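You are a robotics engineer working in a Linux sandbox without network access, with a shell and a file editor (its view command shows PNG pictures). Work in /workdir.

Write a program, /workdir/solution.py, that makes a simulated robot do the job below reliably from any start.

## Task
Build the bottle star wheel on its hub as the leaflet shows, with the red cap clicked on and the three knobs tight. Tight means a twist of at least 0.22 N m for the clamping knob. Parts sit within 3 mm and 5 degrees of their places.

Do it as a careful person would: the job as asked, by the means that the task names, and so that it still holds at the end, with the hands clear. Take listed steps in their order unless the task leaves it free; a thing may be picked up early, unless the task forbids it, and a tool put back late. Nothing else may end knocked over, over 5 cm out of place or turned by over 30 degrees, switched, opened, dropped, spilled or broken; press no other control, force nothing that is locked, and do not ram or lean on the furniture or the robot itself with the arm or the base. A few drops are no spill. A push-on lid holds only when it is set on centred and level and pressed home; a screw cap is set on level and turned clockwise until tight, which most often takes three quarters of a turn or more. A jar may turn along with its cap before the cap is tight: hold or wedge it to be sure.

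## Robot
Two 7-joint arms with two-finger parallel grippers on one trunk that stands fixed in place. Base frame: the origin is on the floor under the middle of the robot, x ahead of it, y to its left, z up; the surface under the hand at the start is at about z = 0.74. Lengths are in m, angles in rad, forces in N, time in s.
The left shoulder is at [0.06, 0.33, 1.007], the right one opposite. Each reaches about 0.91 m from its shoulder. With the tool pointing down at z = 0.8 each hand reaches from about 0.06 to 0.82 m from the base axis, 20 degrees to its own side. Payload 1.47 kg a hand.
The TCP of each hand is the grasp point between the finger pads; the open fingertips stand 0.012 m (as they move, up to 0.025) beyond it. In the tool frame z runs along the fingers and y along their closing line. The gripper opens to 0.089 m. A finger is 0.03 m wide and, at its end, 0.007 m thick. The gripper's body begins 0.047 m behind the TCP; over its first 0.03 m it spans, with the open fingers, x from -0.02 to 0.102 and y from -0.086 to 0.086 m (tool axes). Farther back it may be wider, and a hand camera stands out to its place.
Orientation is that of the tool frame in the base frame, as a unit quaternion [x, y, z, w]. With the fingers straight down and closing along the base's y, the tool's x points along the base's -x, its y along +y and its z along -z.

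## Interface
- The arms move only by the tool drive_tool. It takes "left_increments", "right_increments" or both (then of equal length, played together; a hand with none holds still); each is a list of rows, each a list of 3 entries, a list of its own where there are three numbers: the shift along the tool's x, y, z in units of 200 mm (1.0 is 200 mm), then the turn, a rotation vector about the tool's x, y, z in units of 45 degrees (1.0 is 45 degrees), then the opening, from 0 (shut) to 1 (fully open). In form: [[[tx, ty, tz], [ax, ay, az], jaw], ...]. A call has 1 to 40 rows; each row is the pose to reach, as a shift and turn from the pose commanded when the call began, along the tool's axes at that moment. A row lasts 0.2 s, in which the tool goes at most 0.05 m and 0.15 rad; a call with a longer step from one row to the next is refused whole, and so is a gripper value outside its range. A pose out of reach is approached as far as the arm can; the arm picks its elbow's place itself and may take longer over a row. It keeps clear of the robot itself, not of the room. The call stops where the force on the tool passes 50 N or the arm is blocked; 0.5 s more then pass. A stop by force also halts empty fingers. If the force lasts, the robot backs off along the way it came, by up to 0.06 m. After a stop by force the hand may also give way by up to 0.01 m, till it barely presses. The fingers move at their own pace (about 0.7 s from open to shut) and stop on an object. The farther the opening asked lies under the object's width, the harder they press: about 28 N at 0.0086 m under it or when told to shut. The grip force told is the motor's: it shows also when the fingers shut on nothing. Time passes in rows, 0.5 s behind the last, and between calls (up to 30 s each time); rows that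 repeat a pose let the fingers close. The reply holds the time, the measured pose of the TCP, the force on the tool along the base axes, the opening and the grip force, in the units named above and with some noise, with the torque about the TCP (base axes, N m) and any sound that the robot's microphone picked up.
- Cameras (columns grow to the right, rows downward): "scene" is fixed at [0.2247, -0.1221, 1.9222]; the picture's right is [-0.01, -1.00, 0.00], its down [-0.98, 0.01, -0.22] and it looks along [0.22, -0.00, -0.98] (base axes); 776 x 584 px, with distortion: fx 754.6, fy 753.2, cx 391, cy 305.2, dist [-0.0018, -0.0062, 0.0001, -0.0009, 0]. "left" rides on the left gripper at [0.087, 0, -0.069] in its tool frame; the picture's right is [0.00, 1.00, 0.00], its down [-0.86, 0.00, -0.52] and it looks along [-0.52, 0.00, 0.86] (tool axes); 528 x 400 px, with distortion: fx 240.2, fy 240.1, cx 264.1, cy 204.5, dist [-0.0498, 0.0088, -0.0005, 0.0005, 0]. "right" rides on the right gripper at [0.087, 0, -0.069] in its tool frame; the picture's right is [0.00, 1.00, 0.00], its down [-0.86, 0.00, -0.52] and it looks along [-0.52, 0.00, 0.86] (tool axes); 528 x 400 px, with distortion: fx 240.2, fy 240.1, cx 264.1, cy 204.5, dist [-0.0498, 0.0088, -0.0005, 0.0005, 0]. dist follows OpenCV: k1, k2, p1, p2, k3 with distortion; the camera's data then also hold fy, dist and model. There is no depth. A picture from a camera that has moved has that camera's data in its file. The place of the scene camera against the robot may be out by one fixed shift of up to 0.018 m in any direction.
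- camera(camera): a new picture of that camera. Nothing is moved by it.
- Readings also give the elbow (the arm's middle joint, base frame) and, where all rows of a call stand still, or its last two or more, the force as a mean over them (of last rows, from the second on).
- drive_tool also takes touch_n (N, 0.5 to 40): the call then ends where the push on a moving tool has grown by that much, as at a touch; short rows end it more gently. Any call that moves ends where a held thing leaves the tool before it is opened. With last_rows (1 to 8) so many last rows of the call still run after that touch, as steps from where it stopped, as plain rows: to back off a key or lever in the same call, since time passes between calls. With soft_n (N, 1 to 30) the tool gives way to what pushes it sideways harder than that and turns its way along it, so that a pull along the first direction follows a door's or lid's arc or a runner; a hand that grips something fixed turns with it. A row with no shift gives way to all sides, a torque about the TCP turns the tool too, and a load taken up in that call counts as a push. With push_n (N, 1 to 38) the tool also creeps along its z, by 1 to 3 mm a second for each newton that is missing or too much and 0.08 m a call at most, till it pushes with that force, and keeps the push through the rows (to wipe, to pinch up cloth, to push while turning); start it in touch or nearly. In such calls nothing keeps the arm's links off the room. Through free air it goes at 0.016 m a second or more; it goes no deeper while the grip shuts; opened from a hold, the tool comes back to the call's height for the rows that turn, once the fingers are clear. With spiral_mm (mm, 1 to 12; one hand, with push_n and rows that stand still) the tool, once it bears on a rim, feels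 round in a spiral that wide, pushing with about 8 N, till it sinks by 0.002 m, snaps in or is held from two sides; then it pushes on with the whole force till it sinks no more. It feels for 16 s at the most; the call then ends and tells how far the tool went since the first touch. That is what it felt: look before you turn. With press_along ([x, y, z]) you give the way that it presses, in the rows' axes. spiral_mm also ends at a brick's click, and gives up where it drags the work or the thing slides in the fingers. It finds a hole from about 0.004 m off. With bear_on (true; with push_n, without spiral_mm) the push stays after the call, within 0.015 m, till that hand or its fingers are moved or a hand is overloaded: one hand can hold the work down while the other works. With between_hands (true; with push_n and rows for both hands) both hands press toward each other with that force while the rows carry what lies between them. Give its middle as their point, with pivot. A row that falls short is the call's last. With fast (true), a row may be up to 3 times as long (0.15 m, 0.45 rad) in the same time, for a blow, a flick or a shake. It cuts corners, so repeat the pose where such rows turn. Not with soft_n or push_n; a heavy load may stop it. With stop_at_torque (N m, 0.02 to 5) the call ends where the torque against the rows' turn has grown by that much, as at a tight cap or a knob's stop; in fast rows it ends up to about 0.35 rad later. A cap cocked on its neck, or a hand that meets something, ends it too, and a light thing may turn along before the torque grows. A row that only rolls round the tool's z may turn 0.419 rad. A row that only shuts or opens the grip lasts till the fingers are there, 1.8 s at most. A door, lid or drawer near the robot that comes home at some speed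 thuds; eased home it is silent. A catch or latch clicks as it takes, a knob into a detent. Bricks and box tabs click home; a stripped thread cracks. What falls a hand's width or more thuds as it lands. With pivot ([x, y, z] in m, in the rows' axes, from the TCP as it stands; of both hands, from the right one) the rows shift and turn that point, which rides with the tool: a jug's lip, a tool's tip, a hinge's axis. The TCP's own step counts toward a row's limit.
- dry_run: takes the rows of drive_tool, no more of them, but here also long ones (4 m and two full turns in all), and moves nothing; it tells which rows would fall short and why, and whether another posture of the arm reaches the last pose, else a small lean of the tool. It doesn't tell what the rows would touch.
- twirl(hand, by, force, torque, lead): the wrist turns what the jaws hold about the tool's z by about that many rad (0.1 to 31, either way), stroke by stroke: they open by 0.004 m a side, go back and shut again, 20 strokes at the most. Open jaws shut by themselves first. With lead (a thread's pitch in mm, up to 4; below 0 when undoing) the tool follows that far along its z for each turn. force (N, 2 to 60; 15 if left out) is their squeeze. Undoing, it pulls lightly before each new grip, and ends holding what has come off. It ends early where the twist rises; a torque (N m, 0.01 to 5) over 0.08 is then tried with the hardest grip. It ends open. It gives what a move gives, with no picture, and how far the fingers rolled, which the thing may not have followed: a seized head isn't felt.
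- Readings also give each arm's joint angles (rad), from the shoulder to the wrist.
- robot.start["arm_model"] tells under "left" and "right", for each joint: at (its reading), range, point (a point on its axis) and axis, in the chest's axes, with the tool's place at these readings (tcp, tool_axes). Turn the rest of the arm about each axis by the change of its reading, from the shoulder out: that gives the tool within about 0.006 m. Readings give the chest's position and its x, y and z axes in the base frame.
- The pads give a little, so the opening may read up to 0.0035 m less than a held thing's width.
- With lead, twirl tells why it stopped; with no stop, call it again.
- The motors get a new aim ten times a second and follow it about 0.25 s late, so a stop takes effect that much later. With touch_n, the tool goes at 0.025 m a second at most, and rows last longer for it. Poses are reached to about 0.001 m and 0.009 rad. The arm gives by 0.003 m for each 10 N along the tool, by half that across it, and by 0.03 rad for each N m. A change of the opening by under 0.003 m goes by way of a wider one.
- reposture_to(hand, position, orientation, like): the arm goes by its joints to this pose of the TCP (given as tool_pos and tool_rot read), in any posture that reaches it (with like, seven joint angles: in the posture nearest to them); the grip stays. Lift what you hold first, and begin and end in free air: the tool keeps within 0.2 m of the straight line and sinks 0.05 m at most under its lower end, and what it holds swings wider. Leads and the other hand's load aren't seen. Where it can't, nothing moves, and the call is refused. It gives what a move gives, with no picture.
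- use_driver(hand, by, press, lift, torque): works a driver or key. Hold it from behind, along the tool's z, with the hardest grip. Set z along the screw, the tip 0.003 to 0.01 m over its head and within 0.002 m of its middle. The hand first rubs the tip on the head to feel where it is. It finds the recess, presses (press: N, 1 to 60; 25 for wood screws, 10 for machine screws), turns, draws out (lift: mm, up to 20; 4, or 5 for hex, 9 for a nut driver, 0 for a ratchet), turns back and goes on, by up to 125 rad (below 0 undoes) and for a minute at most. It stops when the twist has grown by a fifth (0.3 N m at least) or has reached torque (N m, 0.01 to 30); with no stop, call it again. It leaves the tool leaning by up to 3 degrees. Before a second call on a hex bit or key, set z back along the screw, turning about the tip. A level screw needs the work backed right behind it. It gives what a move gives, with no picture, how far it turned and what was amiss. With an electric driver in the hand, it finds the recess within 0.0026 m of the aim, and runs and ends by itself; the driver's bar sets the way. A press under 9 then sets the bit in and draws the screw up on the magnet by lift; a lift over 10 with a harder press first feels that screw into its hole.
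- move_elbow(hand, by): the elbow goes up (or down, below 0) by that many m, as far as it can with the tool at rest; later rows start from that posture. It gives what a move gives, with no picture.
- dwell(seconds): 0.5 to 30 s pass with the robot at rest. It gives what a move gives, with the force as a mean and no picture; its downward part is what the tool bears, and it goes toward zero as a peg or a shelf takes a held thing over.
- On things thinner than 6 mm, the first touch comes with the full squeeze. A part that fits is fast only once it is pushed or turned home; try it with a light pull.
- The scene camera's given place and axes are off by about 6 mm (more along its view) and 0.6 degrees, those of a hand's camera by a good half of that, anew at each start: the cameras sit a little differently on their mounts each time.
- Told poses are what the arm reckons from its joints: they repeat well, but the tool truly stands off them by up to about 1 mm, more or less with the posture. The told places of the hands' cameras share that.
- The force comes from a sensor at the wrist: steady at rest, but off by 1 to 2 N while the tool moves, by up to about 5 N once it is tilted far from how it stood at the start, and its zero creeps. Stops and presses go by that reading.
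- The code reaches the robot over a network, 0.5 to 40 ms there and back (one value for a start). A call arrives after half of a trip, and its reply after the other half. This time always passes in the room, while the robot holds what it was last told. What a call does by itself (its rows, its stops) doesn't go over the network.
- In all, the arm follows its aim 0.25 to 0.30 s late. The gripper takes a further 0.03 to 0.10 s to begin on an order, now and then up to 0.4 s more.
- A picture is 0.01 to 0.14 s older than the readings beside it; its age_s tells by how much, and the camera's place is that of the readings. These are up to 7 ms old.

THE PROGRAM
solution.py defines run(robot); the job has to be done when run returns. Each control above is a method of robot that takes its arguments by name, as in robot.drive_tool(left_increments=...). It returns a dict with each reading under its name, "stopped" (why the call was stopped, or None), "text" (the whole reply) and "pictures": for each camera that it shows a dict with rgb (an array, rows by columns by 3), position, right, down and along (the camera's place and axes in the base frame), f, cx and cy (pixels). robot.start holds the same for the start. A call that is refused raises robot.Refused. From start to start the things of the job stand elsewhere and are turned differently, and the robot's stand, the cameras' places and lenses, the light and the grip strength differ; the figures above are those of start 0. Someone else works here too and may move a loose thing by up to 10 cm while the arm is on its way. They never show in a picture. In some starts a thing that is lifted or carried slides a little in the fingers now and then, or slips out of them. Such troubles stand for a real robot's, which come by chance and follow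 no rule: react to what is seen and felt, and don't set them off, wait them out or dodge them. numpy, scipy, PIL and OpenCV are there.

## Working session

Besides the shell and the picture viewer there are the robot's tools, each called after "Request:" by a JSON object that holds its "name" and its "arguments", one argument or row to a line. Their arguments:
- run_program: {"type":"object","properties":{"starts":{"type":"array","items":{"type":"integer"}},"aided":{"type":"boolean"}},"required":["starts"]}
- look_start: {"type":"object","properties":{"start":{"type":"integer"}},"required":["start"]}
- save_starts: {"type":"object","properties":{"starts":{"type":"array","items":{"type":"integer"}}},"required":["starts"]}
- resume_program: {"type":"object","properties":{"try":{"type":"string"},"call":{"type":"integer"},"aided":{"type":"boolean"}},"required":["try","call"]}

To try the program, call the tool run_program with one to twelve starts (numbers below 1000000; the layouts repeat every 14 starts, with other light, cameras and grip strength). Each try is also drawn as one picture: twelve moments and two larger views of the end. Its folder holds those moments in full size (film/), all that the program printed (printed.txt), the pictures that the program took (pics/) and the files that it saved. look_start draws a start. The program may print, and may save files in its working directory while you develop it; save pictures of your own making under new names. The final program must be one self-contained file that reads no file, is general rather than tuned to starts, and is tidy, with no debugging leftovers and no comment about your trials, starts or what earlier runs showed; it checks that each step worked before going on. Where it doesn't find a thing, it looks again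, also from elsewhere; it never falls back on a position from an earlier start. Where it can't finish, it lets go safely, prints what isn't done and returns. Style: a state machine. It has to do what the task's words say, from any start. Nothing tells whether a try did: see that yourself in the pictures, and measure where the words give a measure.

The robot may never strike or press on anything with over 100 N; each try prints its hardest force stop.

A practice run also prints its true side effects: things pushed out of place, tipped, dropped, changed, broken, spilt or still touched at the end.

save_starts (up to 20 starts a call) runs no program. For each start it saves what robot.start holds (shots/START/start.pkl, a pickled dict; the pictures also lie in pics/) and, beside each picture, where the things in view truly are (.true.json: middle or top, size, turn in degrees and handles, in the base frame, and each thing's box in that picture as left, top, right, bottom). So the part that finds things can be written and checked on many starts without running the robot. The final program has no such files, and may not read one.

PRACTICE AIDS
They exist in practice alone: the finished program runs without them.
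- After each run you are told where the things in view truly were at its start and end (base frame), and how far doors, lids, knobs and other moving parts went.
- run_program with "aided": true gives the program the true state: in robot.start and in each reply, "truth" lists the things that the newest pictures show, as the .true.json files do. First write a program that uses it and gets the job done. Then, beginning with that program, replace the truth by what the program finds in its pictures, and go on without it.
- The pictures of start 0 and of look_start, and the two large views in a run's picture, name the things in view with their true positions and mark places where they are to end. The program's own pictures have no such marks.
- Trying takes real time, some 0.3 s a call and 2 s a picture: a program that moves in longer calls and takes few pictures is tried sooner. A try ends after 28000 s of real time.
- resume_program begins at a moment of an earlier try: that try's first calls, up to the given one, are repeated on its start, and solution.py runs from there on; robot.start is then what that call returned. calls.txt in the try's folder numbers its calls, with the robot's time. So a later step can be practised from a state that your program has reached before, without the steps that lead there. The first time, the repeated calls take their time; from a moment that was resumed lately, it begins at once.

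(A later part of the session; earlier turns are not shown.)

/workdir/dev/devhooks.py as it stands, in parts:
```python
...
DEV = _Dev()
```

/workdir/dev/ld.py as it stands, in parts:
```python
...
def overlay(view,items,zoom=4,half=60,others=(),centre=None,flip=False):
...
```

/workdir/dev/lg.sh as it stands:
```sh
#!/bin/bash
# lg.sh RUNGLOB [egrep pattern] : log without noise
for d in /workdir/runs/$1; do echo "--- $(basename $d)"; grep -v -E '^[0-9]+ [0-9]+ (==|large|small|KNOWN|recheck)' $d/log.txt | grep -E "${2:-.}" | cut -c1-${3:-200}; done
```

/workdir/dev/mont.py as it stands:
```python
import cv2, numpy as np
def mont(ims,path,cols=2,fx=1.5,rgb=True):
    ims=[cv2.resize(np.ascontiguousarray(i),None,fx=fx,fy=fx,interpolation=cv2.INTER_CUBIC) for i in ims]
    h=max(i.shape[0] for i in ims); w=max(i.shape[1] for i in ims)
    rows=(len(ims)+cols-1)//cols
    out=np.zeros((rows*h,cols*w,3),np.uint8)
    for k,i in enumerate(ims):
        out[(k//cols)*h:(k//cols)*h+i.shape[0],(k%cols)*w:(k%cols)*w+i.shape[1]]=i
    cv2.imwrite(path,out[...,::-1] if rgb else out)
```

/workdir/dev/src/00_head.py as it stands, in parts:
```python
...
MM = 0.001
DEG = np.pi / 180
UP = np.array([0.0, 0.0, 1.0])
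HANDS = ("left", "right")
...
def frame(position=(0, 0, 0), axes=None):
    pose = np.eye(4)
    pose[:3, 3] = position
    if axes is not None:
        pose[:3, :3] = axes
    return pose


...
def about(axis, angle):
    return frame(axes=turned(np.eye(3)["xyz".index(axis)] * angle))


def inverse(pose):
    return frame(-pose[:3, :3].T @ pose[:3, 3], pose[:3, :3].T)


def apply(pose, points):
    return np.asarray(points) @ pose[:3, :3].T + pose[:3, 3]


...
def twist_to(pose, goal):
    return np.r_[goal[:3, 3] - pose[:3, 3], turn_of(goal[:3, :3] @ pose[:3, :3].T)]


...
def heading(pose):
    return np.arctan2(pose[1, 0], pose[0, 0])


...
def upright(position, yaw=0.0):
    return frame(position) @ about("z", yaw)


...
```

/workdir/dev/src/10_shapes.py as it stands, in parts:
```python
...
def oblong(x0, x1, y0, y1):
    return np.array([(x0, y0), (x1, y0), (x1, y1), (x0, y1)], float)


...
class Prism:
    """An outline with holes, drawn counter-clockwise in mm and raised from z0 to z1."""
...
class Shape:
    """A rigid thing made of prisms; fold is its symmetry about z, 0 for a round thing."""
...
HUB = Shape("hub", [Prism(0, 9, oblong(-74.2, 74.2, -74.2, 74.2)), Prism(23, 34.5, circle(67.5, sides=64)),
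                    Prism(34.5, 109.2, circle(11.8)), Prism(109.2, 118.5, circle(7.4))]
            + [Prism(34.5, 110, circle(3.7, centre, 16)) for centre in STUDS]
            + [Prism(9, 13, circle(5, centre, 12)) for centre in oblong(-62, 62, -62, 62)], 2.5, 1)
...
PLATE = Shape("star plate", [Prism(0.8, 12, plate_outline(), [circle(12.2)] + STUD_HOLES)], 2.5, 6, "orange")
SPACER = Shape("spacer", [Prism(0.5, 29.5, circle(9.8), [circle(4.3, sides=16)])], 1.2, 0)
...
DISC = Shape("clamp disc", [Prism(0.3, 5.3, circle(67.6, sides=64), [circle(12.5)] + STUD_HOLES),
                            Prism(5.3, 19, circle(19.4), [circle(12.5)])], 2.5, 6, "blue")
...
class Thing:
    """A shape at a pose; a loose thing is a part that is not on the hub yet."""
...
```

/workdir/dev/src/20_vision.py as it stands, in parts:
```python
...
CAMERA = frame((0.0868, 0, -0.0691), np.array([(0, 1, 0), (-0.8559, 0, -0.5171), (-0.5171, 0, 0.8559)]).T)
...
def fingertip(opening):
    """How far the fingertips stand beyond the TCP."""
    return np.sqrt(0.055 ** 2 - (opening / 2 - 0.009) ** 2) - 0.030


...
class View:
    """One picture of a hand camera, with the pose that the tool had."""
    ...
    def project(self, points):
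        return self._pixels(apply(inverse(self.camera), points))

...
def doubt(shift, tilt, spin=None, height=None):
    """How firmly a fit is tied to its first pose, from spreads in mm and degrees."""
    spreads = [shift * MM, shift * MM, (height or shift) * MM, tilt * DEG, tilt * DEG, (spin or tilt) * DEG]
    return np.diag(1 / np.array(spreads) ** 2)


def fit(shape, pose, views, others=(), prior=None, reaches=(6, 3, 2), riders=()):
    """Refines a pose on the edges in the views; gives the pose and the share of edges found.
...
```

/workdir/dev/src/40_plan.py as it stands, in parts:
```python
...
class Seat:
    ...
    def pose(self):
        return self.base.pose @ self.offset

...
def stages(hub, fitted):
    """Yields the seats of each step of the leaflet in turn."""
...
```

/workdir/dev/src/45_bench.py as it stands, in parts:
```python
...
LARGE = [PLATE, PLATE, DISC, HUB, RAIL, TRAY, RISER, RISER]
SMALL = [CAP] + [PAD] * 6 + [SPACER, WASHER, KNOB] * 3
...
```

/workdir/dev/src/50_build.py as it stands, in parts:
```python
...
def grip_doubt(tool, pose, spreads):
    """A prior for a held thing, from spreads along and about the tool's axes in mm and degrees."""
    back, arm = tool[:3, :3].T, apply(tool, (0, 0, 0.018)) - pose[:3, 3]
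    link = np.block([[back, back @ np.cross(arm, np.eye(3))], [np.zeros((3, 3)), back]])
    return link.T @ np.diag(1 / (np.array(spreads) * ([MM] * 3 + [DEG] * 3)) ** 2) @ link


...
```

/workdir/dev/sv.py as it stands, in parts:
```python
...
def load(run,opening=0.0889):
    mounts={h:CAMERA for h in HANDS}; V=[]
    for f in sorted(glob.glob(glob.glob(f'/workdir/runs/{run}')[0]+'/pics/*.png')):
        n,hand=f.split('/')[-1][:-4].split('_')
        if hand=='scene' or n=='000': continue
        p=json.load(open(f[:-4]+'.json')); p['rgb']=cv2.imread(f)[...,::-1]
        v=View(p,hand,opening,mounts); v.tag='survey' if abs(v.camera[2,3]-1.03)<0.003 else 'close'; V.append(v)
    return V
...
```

```bash
cd /workdir; cat > /tmp/t.py <<'EOF'
exec(open('/workdir/dev/ld.py').read())
fs=sorted(glob.glob('/workdir/runs/016_start16/pics/*.png'),key=lambda f:int(f.split('/')[-1].split('_')[0]))
fs=[f for f in fs if not f.split('/')[-1].startswith('000')]
calls=[int(l.split()[0]) for l in open('/workdir/runs/016_start16/calls.txt') if 'camera' in l]
by=dict(zip(calls,fs))
ims=[cv2.imread(by[c])[90:330,144:384,::-1] for c in (168,170,412,429,431,441)]
mont(ims,'/workdir/view/a.png',3,2)
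EOF
python3 /tmp/t.py
```

```text
(no output)
```

View /workdir/view/a.png

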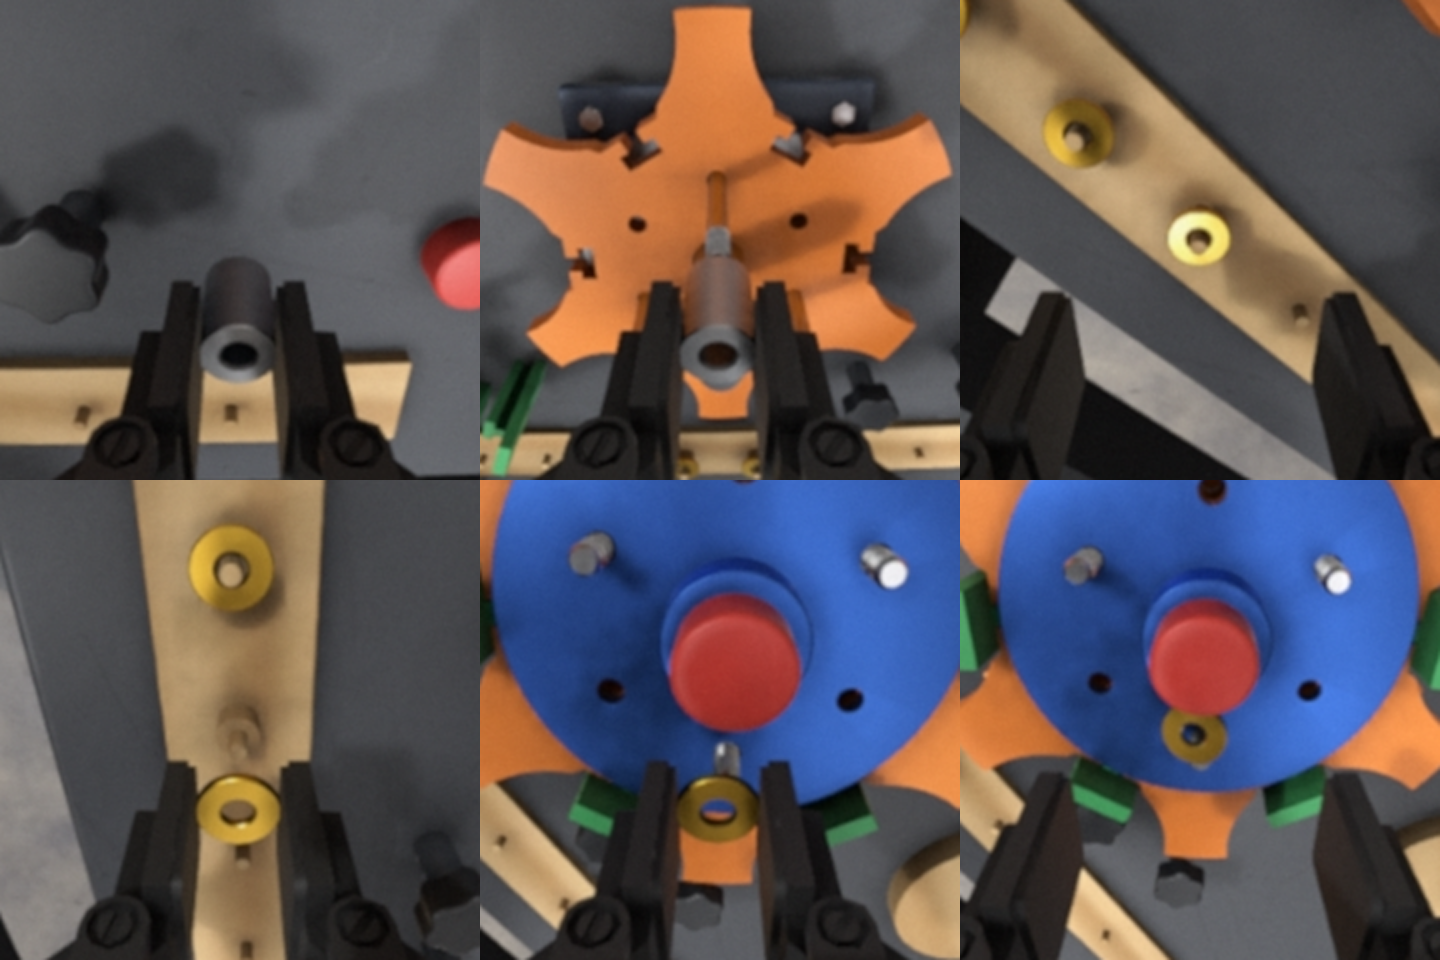

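```bash
cd /workdir
cat > dev/rv.py <<'EOF'
exec(open('/workdir/dev/ld.py').read())
SHAPES={x.name:x for x in LARGE+SMALL}
HUBS={0:(.53,-.15),3:(.53,-.15),4:(.53,-.15),1:(.53,-.25),2:(.53,-.05),7:(.53,-.05),10:(.53,-.05),5:(.58,0),6:(.58,-.2),13:(.58,-.2),8:(.58,-.05),9:(.53,0),11:(.48,-.1),12:(.63,-.15)}
class Run:
    def __init__(s,name):
        s.dir=glob.glob(f'/workdir/runs/{name}')[0]; s.start=int(s.dir.split('start')[-1]); s.hub=upright((*HUBS[s.start%14],0.74))
        fs=[f for f in glob.glob(s.dir+'/pics/*.png') if not f.split('/')[-1].startswith('000')]; fs.sort(key=lambda f:int(f.split('/')[-1].split('_')[0]))
        s.log=open(s.dir+'/log.txt').read().split('\n'); s.meta={}
        try:
            with open(s.dir+'/views.txt') as f: s.meta={int(l.split()[0]):np.array(l.split()[1:],float) for l in f}
        except OSError: pass
        calls=sorted(s.meta) or [int(l.split()[0]) for l in open(s.dir+'/calls.txt') if 'camera' in l]
        s.files=dict(zip(calls,fs[len(fs)-len(calls):])); s.mounts={h:CAMERA for h in HANDS}
        s.states=sorted(int(f[-8:-4]) for f in glob.glob(s.dir+'/state_*.pkl'))
    def view(s,call,opening=0.0889):
        f=s.files[call]; p=json.load(open(f[:-4]+'.json')); p['rgb']=cv2.imread(f)[...,::-1]
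        v=View(p,f[:-4].split('_')[-1],s.meta[call][0] if call in s.meta else opening,s.mounts); v.call=call; return v
    def state(s,call):
        st=pickle.load(open(s.dir+'/state_%04d.pkl'%max(c for c in s.states if c<=call),'rb')); th=[]
        for n,p,l,m,mv in st['things']: th.append(Thing(SHAPES[n],p,l,m)); th[-1].pose=p
        st['T']=th; st['F']=[th[i] for i in st['fitted']]; return st
    def lines(s,word): return [(int(l.split()[0]),l) for l in s.log if word in l]
EOF
cat > /tmp/t.py <<'EOF'
exec(open('/workdir/dev/rv.py').read())
ims=[]
for name in ('016_start16','016_start19'):
    r=Run(name); r.mounts.update(r.state(999)['mounts'])
    for hand in HANDS:
        V=[v for v in (r.view(c) for c in r.files if c<64) if v.hand==hand]
        med=np.median([v.rgb for v in V],0).astype(np.uint8); v=V[0]
        im=cv2.resize(med[210:400,120:410],None,fx=2.5,fy=2.5,interpolation=cv2.INTER_CUBIC); im=np.clip(im*2.2,0,255).astype(np.uint8)
        ims.append(im)
mont(ims,'/workdir/view/a.png',2,1)
EOF
python3 /tmp/t.py
```

```text
(no output)
```

View /workdir/view/a.png

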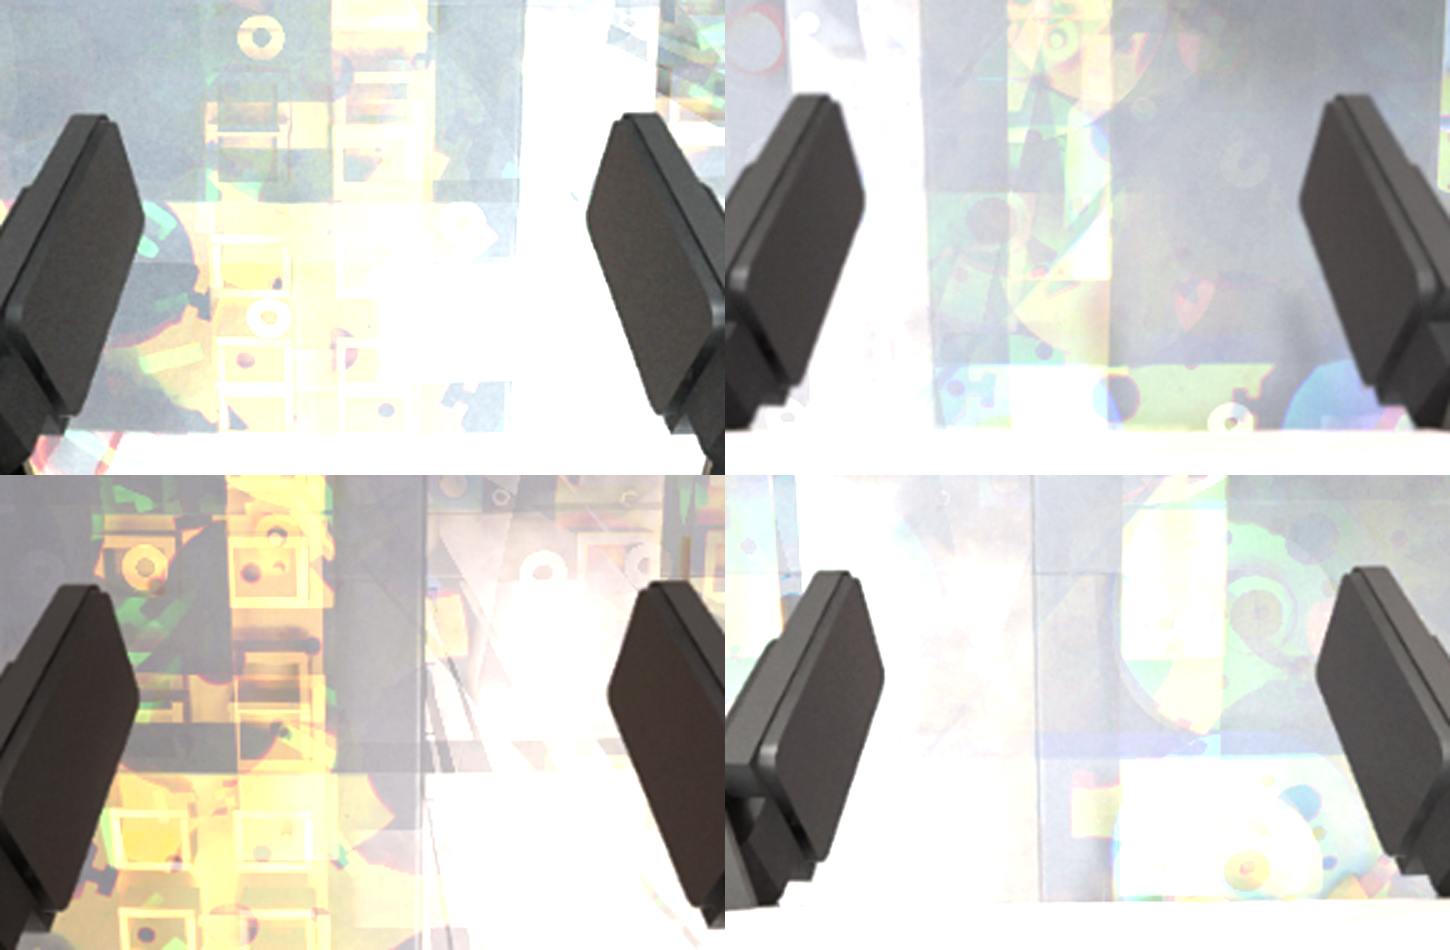

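```bash
cd /workdir; cat > /tmp/fg.py <<'EOF'
exec(open('/workdir/dev/rv.py').read())
import copy
def fingers(hw=15,inner=44.45,th=7,tip=12.05):
    return Shape('fingers',[Prism(tip-10,tip,oblong(-hw,hw,*ys)) for ys in ((inner,inner+th),(-inner-th,-inner))]+[Prism(tip-34,tip-10,oblong(-hw,hw,*ys)) for ys in ((inner,inner+14),(-inner-14,-inner))],1,1)
def blend(V):
    v=copy.copy(V[0]); v.tones=np.median([x.tones for x in V],0); v.clear=np.ones_like(v.clear); v.rgb=np.median([x.rgb for x in V],0).astype(np.uint8); return v
EOF
cat > /tmp/t.py <<'EOF'
exec(open('/tmp/fg.py').read())
F=fingers(); ims=[]
for name in ('016_start16','016_start18','016_start19'):
    r=Run(name); r.mounts.update(r.state(999)['mounts'])
    for hand in HANDS:
        v=blend([v for v in (r.view(c) for c in r.files if c<64) if v.hand==hand])
        T,a=fit(F,v.tool,[v],prior=doubt(5,0.001),reaches=(8,4,2))
        print(name,hand,(inverse(v.tool)@T)[:3,3]*1e3,a,twist_to(CAMERA,r.mounts[hand])*1e3)
        if name[-1]=='6':
            v.rgb=np.clip(v.rgb*2.2,0,255).astype(np.uint8)
            for s in (1,-1): ims.append(overlay(v,[(F,T)],5,65,centre=v.project(apply(T,(0,s*0.045,-0.003)))))
mont(ims[:2],'/workdir/view/a.png',2,1)
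EOF
python3 /tmp/t.py
```

```text
016_start16 left [ 0.65  0.12 -1.66] 0.31973839960542144 [ 2.16 -0.37  2.06  0.17 -4.44  2.64]
016_start16 right [ 0.69  0.08 -1.34] 0.33506542000617057 [ 0.21 -0.08 -2.19 -2.68  3.02 -6.87]
016_start18 left [ 0.36  0.17 -1.35] 0.36206020758332214 [-2.14 -3.35 -2.31 -5.    2.61  3.88]
016_start18 right [ 0.14  0.02 -1.4 ] 0.33847929541433475 [ 1.47  0.99 -0.17 -2.48 -1.46  2.18]
016_start19 left [ 0.59  0.32 -1.07] 0.3045575738384866 [-4.2  -1.79  5.92 -2.57  3.97  3.73]
016_start19 right [ 0.29  0.29 -0.97] 0.3714988564112846 [ 0.4  -2.67 -2.37 -4.72  2.14  3.82]
```

View /workdir/view/a.png

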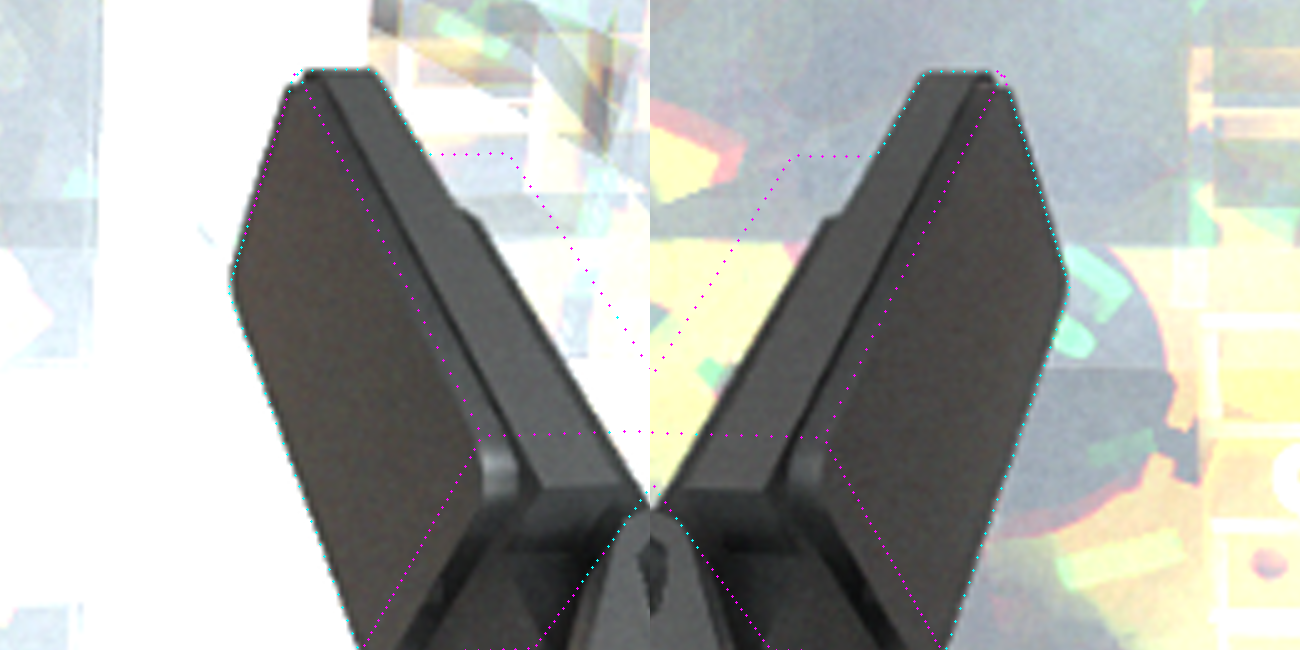

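```bash
cd /workdir; cat > /tmp/hb.py <<'EOF'
exec(open('/workdir/dev/rv.py').read())
def ideal(r,st):
    hub=Thing(HUB,r.hub); est=[t for t in st['T'] if t.shape is HUB][0]; out=[]
    for t in st['F']:
        for seats in stages(hub,out):
            c=[s for s in seats if s.shape is t.shape and np.linalg.norm(s.pose[:3,3]-t.pose[:3,3])<0.012]
            if c:
                s=c[0]; y=heading(t.pose)-heading(s.pose); k=2*np.pi/(t.shape.fold or 1000)
                out.append(Thing(t.shape,s.pose@about('z',round(y/k)*k))); break
    return hub,out
def checks(r):
    w=0
    for c,l in r.lines(' '):
        if 'PLAN' in l: w=float(l.split(' w ')[1].split()[0])*MM
        if 'CHECK' in l and c in r.states and c-1 not in r.files and c-2 not in r.files: yield r.view(c,w+0.04),r.state(c)
EOF
cat > /tmp/t.py <<'EOF'
exec(open('/tmp/hb.py').read())
for name in ('016_start16','016_start19'):
    r=Run(name); r.mounts.update(r.state(999)['mounts']); print(name)
    for v,st in checks(r):
        hub,F=ideal(r,st); loose=[t for t in st['T'] if t.loose]
        T,a=fit(HUB,hub.pose,[v],loose,doubt(3,1,1,3),(5,3,2),F)
        s='%3d %s n=%2d yaw %4.0f group %s %.2f'%(v.call,v.hand[0],len(F),heading(v.tool)/DEG,(twist_to(hub.pose,T)*1e3).round(1),a)
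        big=[t for t in F if t.shape in (PLATE,DISC)][-1]
        T,a=fit(big.shape,big.pose,[v],[hub]+[t for t in F if t is not big],doubt(3,1,1,3),(5,3,2))
        print(' '.join(s.split()),'| top',' '.join(str((twist_to(big.pose,T)*1e3).round(1)).split()),'%.2f'%a)
EOF
python3 /tmp/t.py
```

```text
016_start16
161 r n= 1 yaw 120 group [-1.2 -0.2 -3. -3.7 2.4 1.2] 0.57 | top [-1. 0.1 -3. -2.6 4. 0.8] 0.75
183 r n= 2 yaw -1 group [-1.6 0.3 -2.5 1.2 9. 0.2] 0.58 | top [-1. 0.5 -2.6 0.6 8.1 0. ] 0.77
228 r n= 4 yaw 26 group [-2.3 0.5 -2.7 -0.2 12.4 0. ] 0.58 | top [-1.6 0.5 -2.4 -0.6 9.5 0.4] 0.78
271 l n= 6 yaw -179 group [ 0.1 0.7 0.4 -2. -1.9 6.7] 0.65 | top [-0.2 0.7 0.4 -1.8 -0.3 3.9] 0.73
289 l n= 7 yaw -119 group [-0. 0.9 0.8 -1.4 -3.6 6.4] 0.64 | top [-0.3 0.8 0.8 -1.8 -1.7 4. ] 0.74
304 l n= 8 yaw -58 group [-0.1 0.9 1. 2. -2.8 9.2] 0.67 | top [-0.3 0.8 1. -0.2 -2.2 7.5] 0.75
320 l n= 9 yaw 2 group [ 0.3 0.7 1.3 3. -1.4 11.1] 0.69 | top [-0. 0.7 1.1 0.9 -0.9 11.3] 0.78
337 l n=10 yaw -122 group [ 0.1 0.5 0.7 7.3 -1.9 2.5] 0.62 | top [ 0.2 0.1 0.6 -1.4 -0.4 2.6] 0.79
374 l n=11 yaw -62 group [ 0.8 0.8 1.1 2. 0.5 -2.5] 0.64 | top [ 0.4 1. 0.8 -0.8 -1.6 -4.8] 0.80
394 r n=12 yaw -35 group [-1.2 -0.1 -2.4 2.1 7.6 -3.7] 0.62 | top [-0.5 -0.2 -2.3 2.8 3.2 0.8] 0.76
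410 r n=13 yaw 134 group [-1.4 -0.5 -2.5 -6.3 2.5 -3.4] 0.64 | top [-0.7 0. -2.6 -6.2 2.9 -3.8] 0.69
016_start19
135 l n= 1 yaw -121 group [-0.4 -0.2 0.2 -2. 1.5 -1.7] 0.60 | top [-0.5 0.2 0. 1.4 -0.7 -3.4] 0.71
154 l n= 2 yaw 162 group [-0.3 -0.2 0.3 -1.4 -3.4 -1.1] 0.61 | top [-0.4 0.2 0.3 -3. -1.2 -4.1] 0.76
174 l n= 3 yaw 131 group [-0.6 0.1 0.5 -0.8 -1.1 -2.9] 0.61 | top [-0.5 0.3 0.2 -1.7 0.1 -5. ] 0.81
202 l n= 4 yaw 70 group [-0.3 -0.5 0.4 0.6 -1.2 -3.1] 0.64 | top [-0.4 -0.1 0.6 -2.1 -1. -4.2] 0.84
226 r n= 5 yaw 120 group [ 1.1 -0.8 -1.2 -1.1 -1.3 -1.7] 0.66 | top [ 1. -0.8 -0.9 -0.5 -0.4 -2.3] 0.75
241 r n= 6 yaw 60 group [ 0.9 -0.2 -0.6 1. 0.2 -3.3] 0.60 | top [ 1. -0.8 -0.6 0.8 0.7 -3.1] 0.77
257 r n= 7 yaw 120 group [ 0.5 0. -0.4 -1.9 3.8 -3.6] 0.60 | top [ 0.7 -0.5 -0.6 -0.9 1.8 -1.5] 0.77
274 r n= 8 yaw -179 group [ 0.6 -0.2 -0.4 -4.2 0.6 -4.8] 0.63 | top [ 0.9 -0.3 -0.5 -2.1 0.1 -6.2] 0.73
294 l n= 9 yaw -30 group [-0.7 -0.4 1. -1.2 -4.6 0.5] 0.61 | top [-1.1 -0.2 0.2 -3.2 -1.6 2.3] 0.81
309 l n=10 yaw -59 group [-0.9 -0.5 0.2 2.1 -1.4 1.2] 0.62 | top [-1.2 -0.3 -0. -0.6 -1.3 3. ] 0.75
328 l n=11 yaw 1 group [-0.6 -1. 0.6 1.3 1.9 2.8] 0.64 | top [-1.1 -0.9 0.3 -0.3 -0.3 4.3] 0.79
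350 r n=12 yaw 148 group [ 0.5 -0.5 -0.2 -2.5 -2.6 0.6] 0.59 | top [ 0.4 -0.7 0.3 -1.2 3. 1.5] 0.74
370 r n=13 yaw 149 group [ 0.3 -0.3 -0.3 -2.7 -1.4 0.5] 0.60 | top [ 0.4 -0.5 -0. -2.9 1.6 -1.7] 0.74
```

```bash
cd /workdir; cat > /tmp/t.py <<'EOF'
exec(open('/tmp/hb.py').read())
r=Run('016_start16'); r.mounts.update(r.state(999)['mounts']); ims=[]
H0=inverse(frame(UP*(0.018+fingertip(0.02)))@about('y',np.pi))
for c in (168,170,190,211,213):
    v=r.view(c,0.0195)
    for sp in ((1.5,0.7,0.6,0.5,1.5,0.7),(3,1,3,0.1,0.1,0.1)):
        g=v.tool@H0; T,a=fit(SPACER,g,[v],(),grip_doubt(v.tool,g,sp),(8,4,2)); print(c,twist_to(H0,inverse(v.tool)@T)*1e3,'%.2f'%a)
    ims.append(overlay(v,[(SPACER,T)],5,45))
mont(ims,'/workdir/view/a.png',3,1)
EOF
python3 /tmp/t.py
```

```text
168 [  0.09  -0.01  -0.11   4.77 -13.29  -0.  ] 0.63
168 [ 0.05  0.05  0.14  0.32 -0.54 -0.  ] 0.62
170 [  0.47   0.18  -0.97  -1.26 -25.78   1.15] 0.48
170 [ 2.45  0.03 -2.69  0.21 -0.82  0.02] 0.46
190 [ 0.22  0.15  0.61 -0.31  7.8  -0.08] 0.62
190 [ 0.18  0.15  0.58 -0.14  0.05 -0.  ] 0.61
211 [ 2.14  0.11 -0.54 -6.44 12.32  0.6 ] 0.70
211 [ 2.48  0.02 -1.17 -0.41  0.37  0.02] 0.70
213 [ 1.74 -0.02  0.15  1.34 13.38  0.73] 0.63
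213 [ 2.15  0.05 -0.65  0.22  0.64  0.02] 0.62
```

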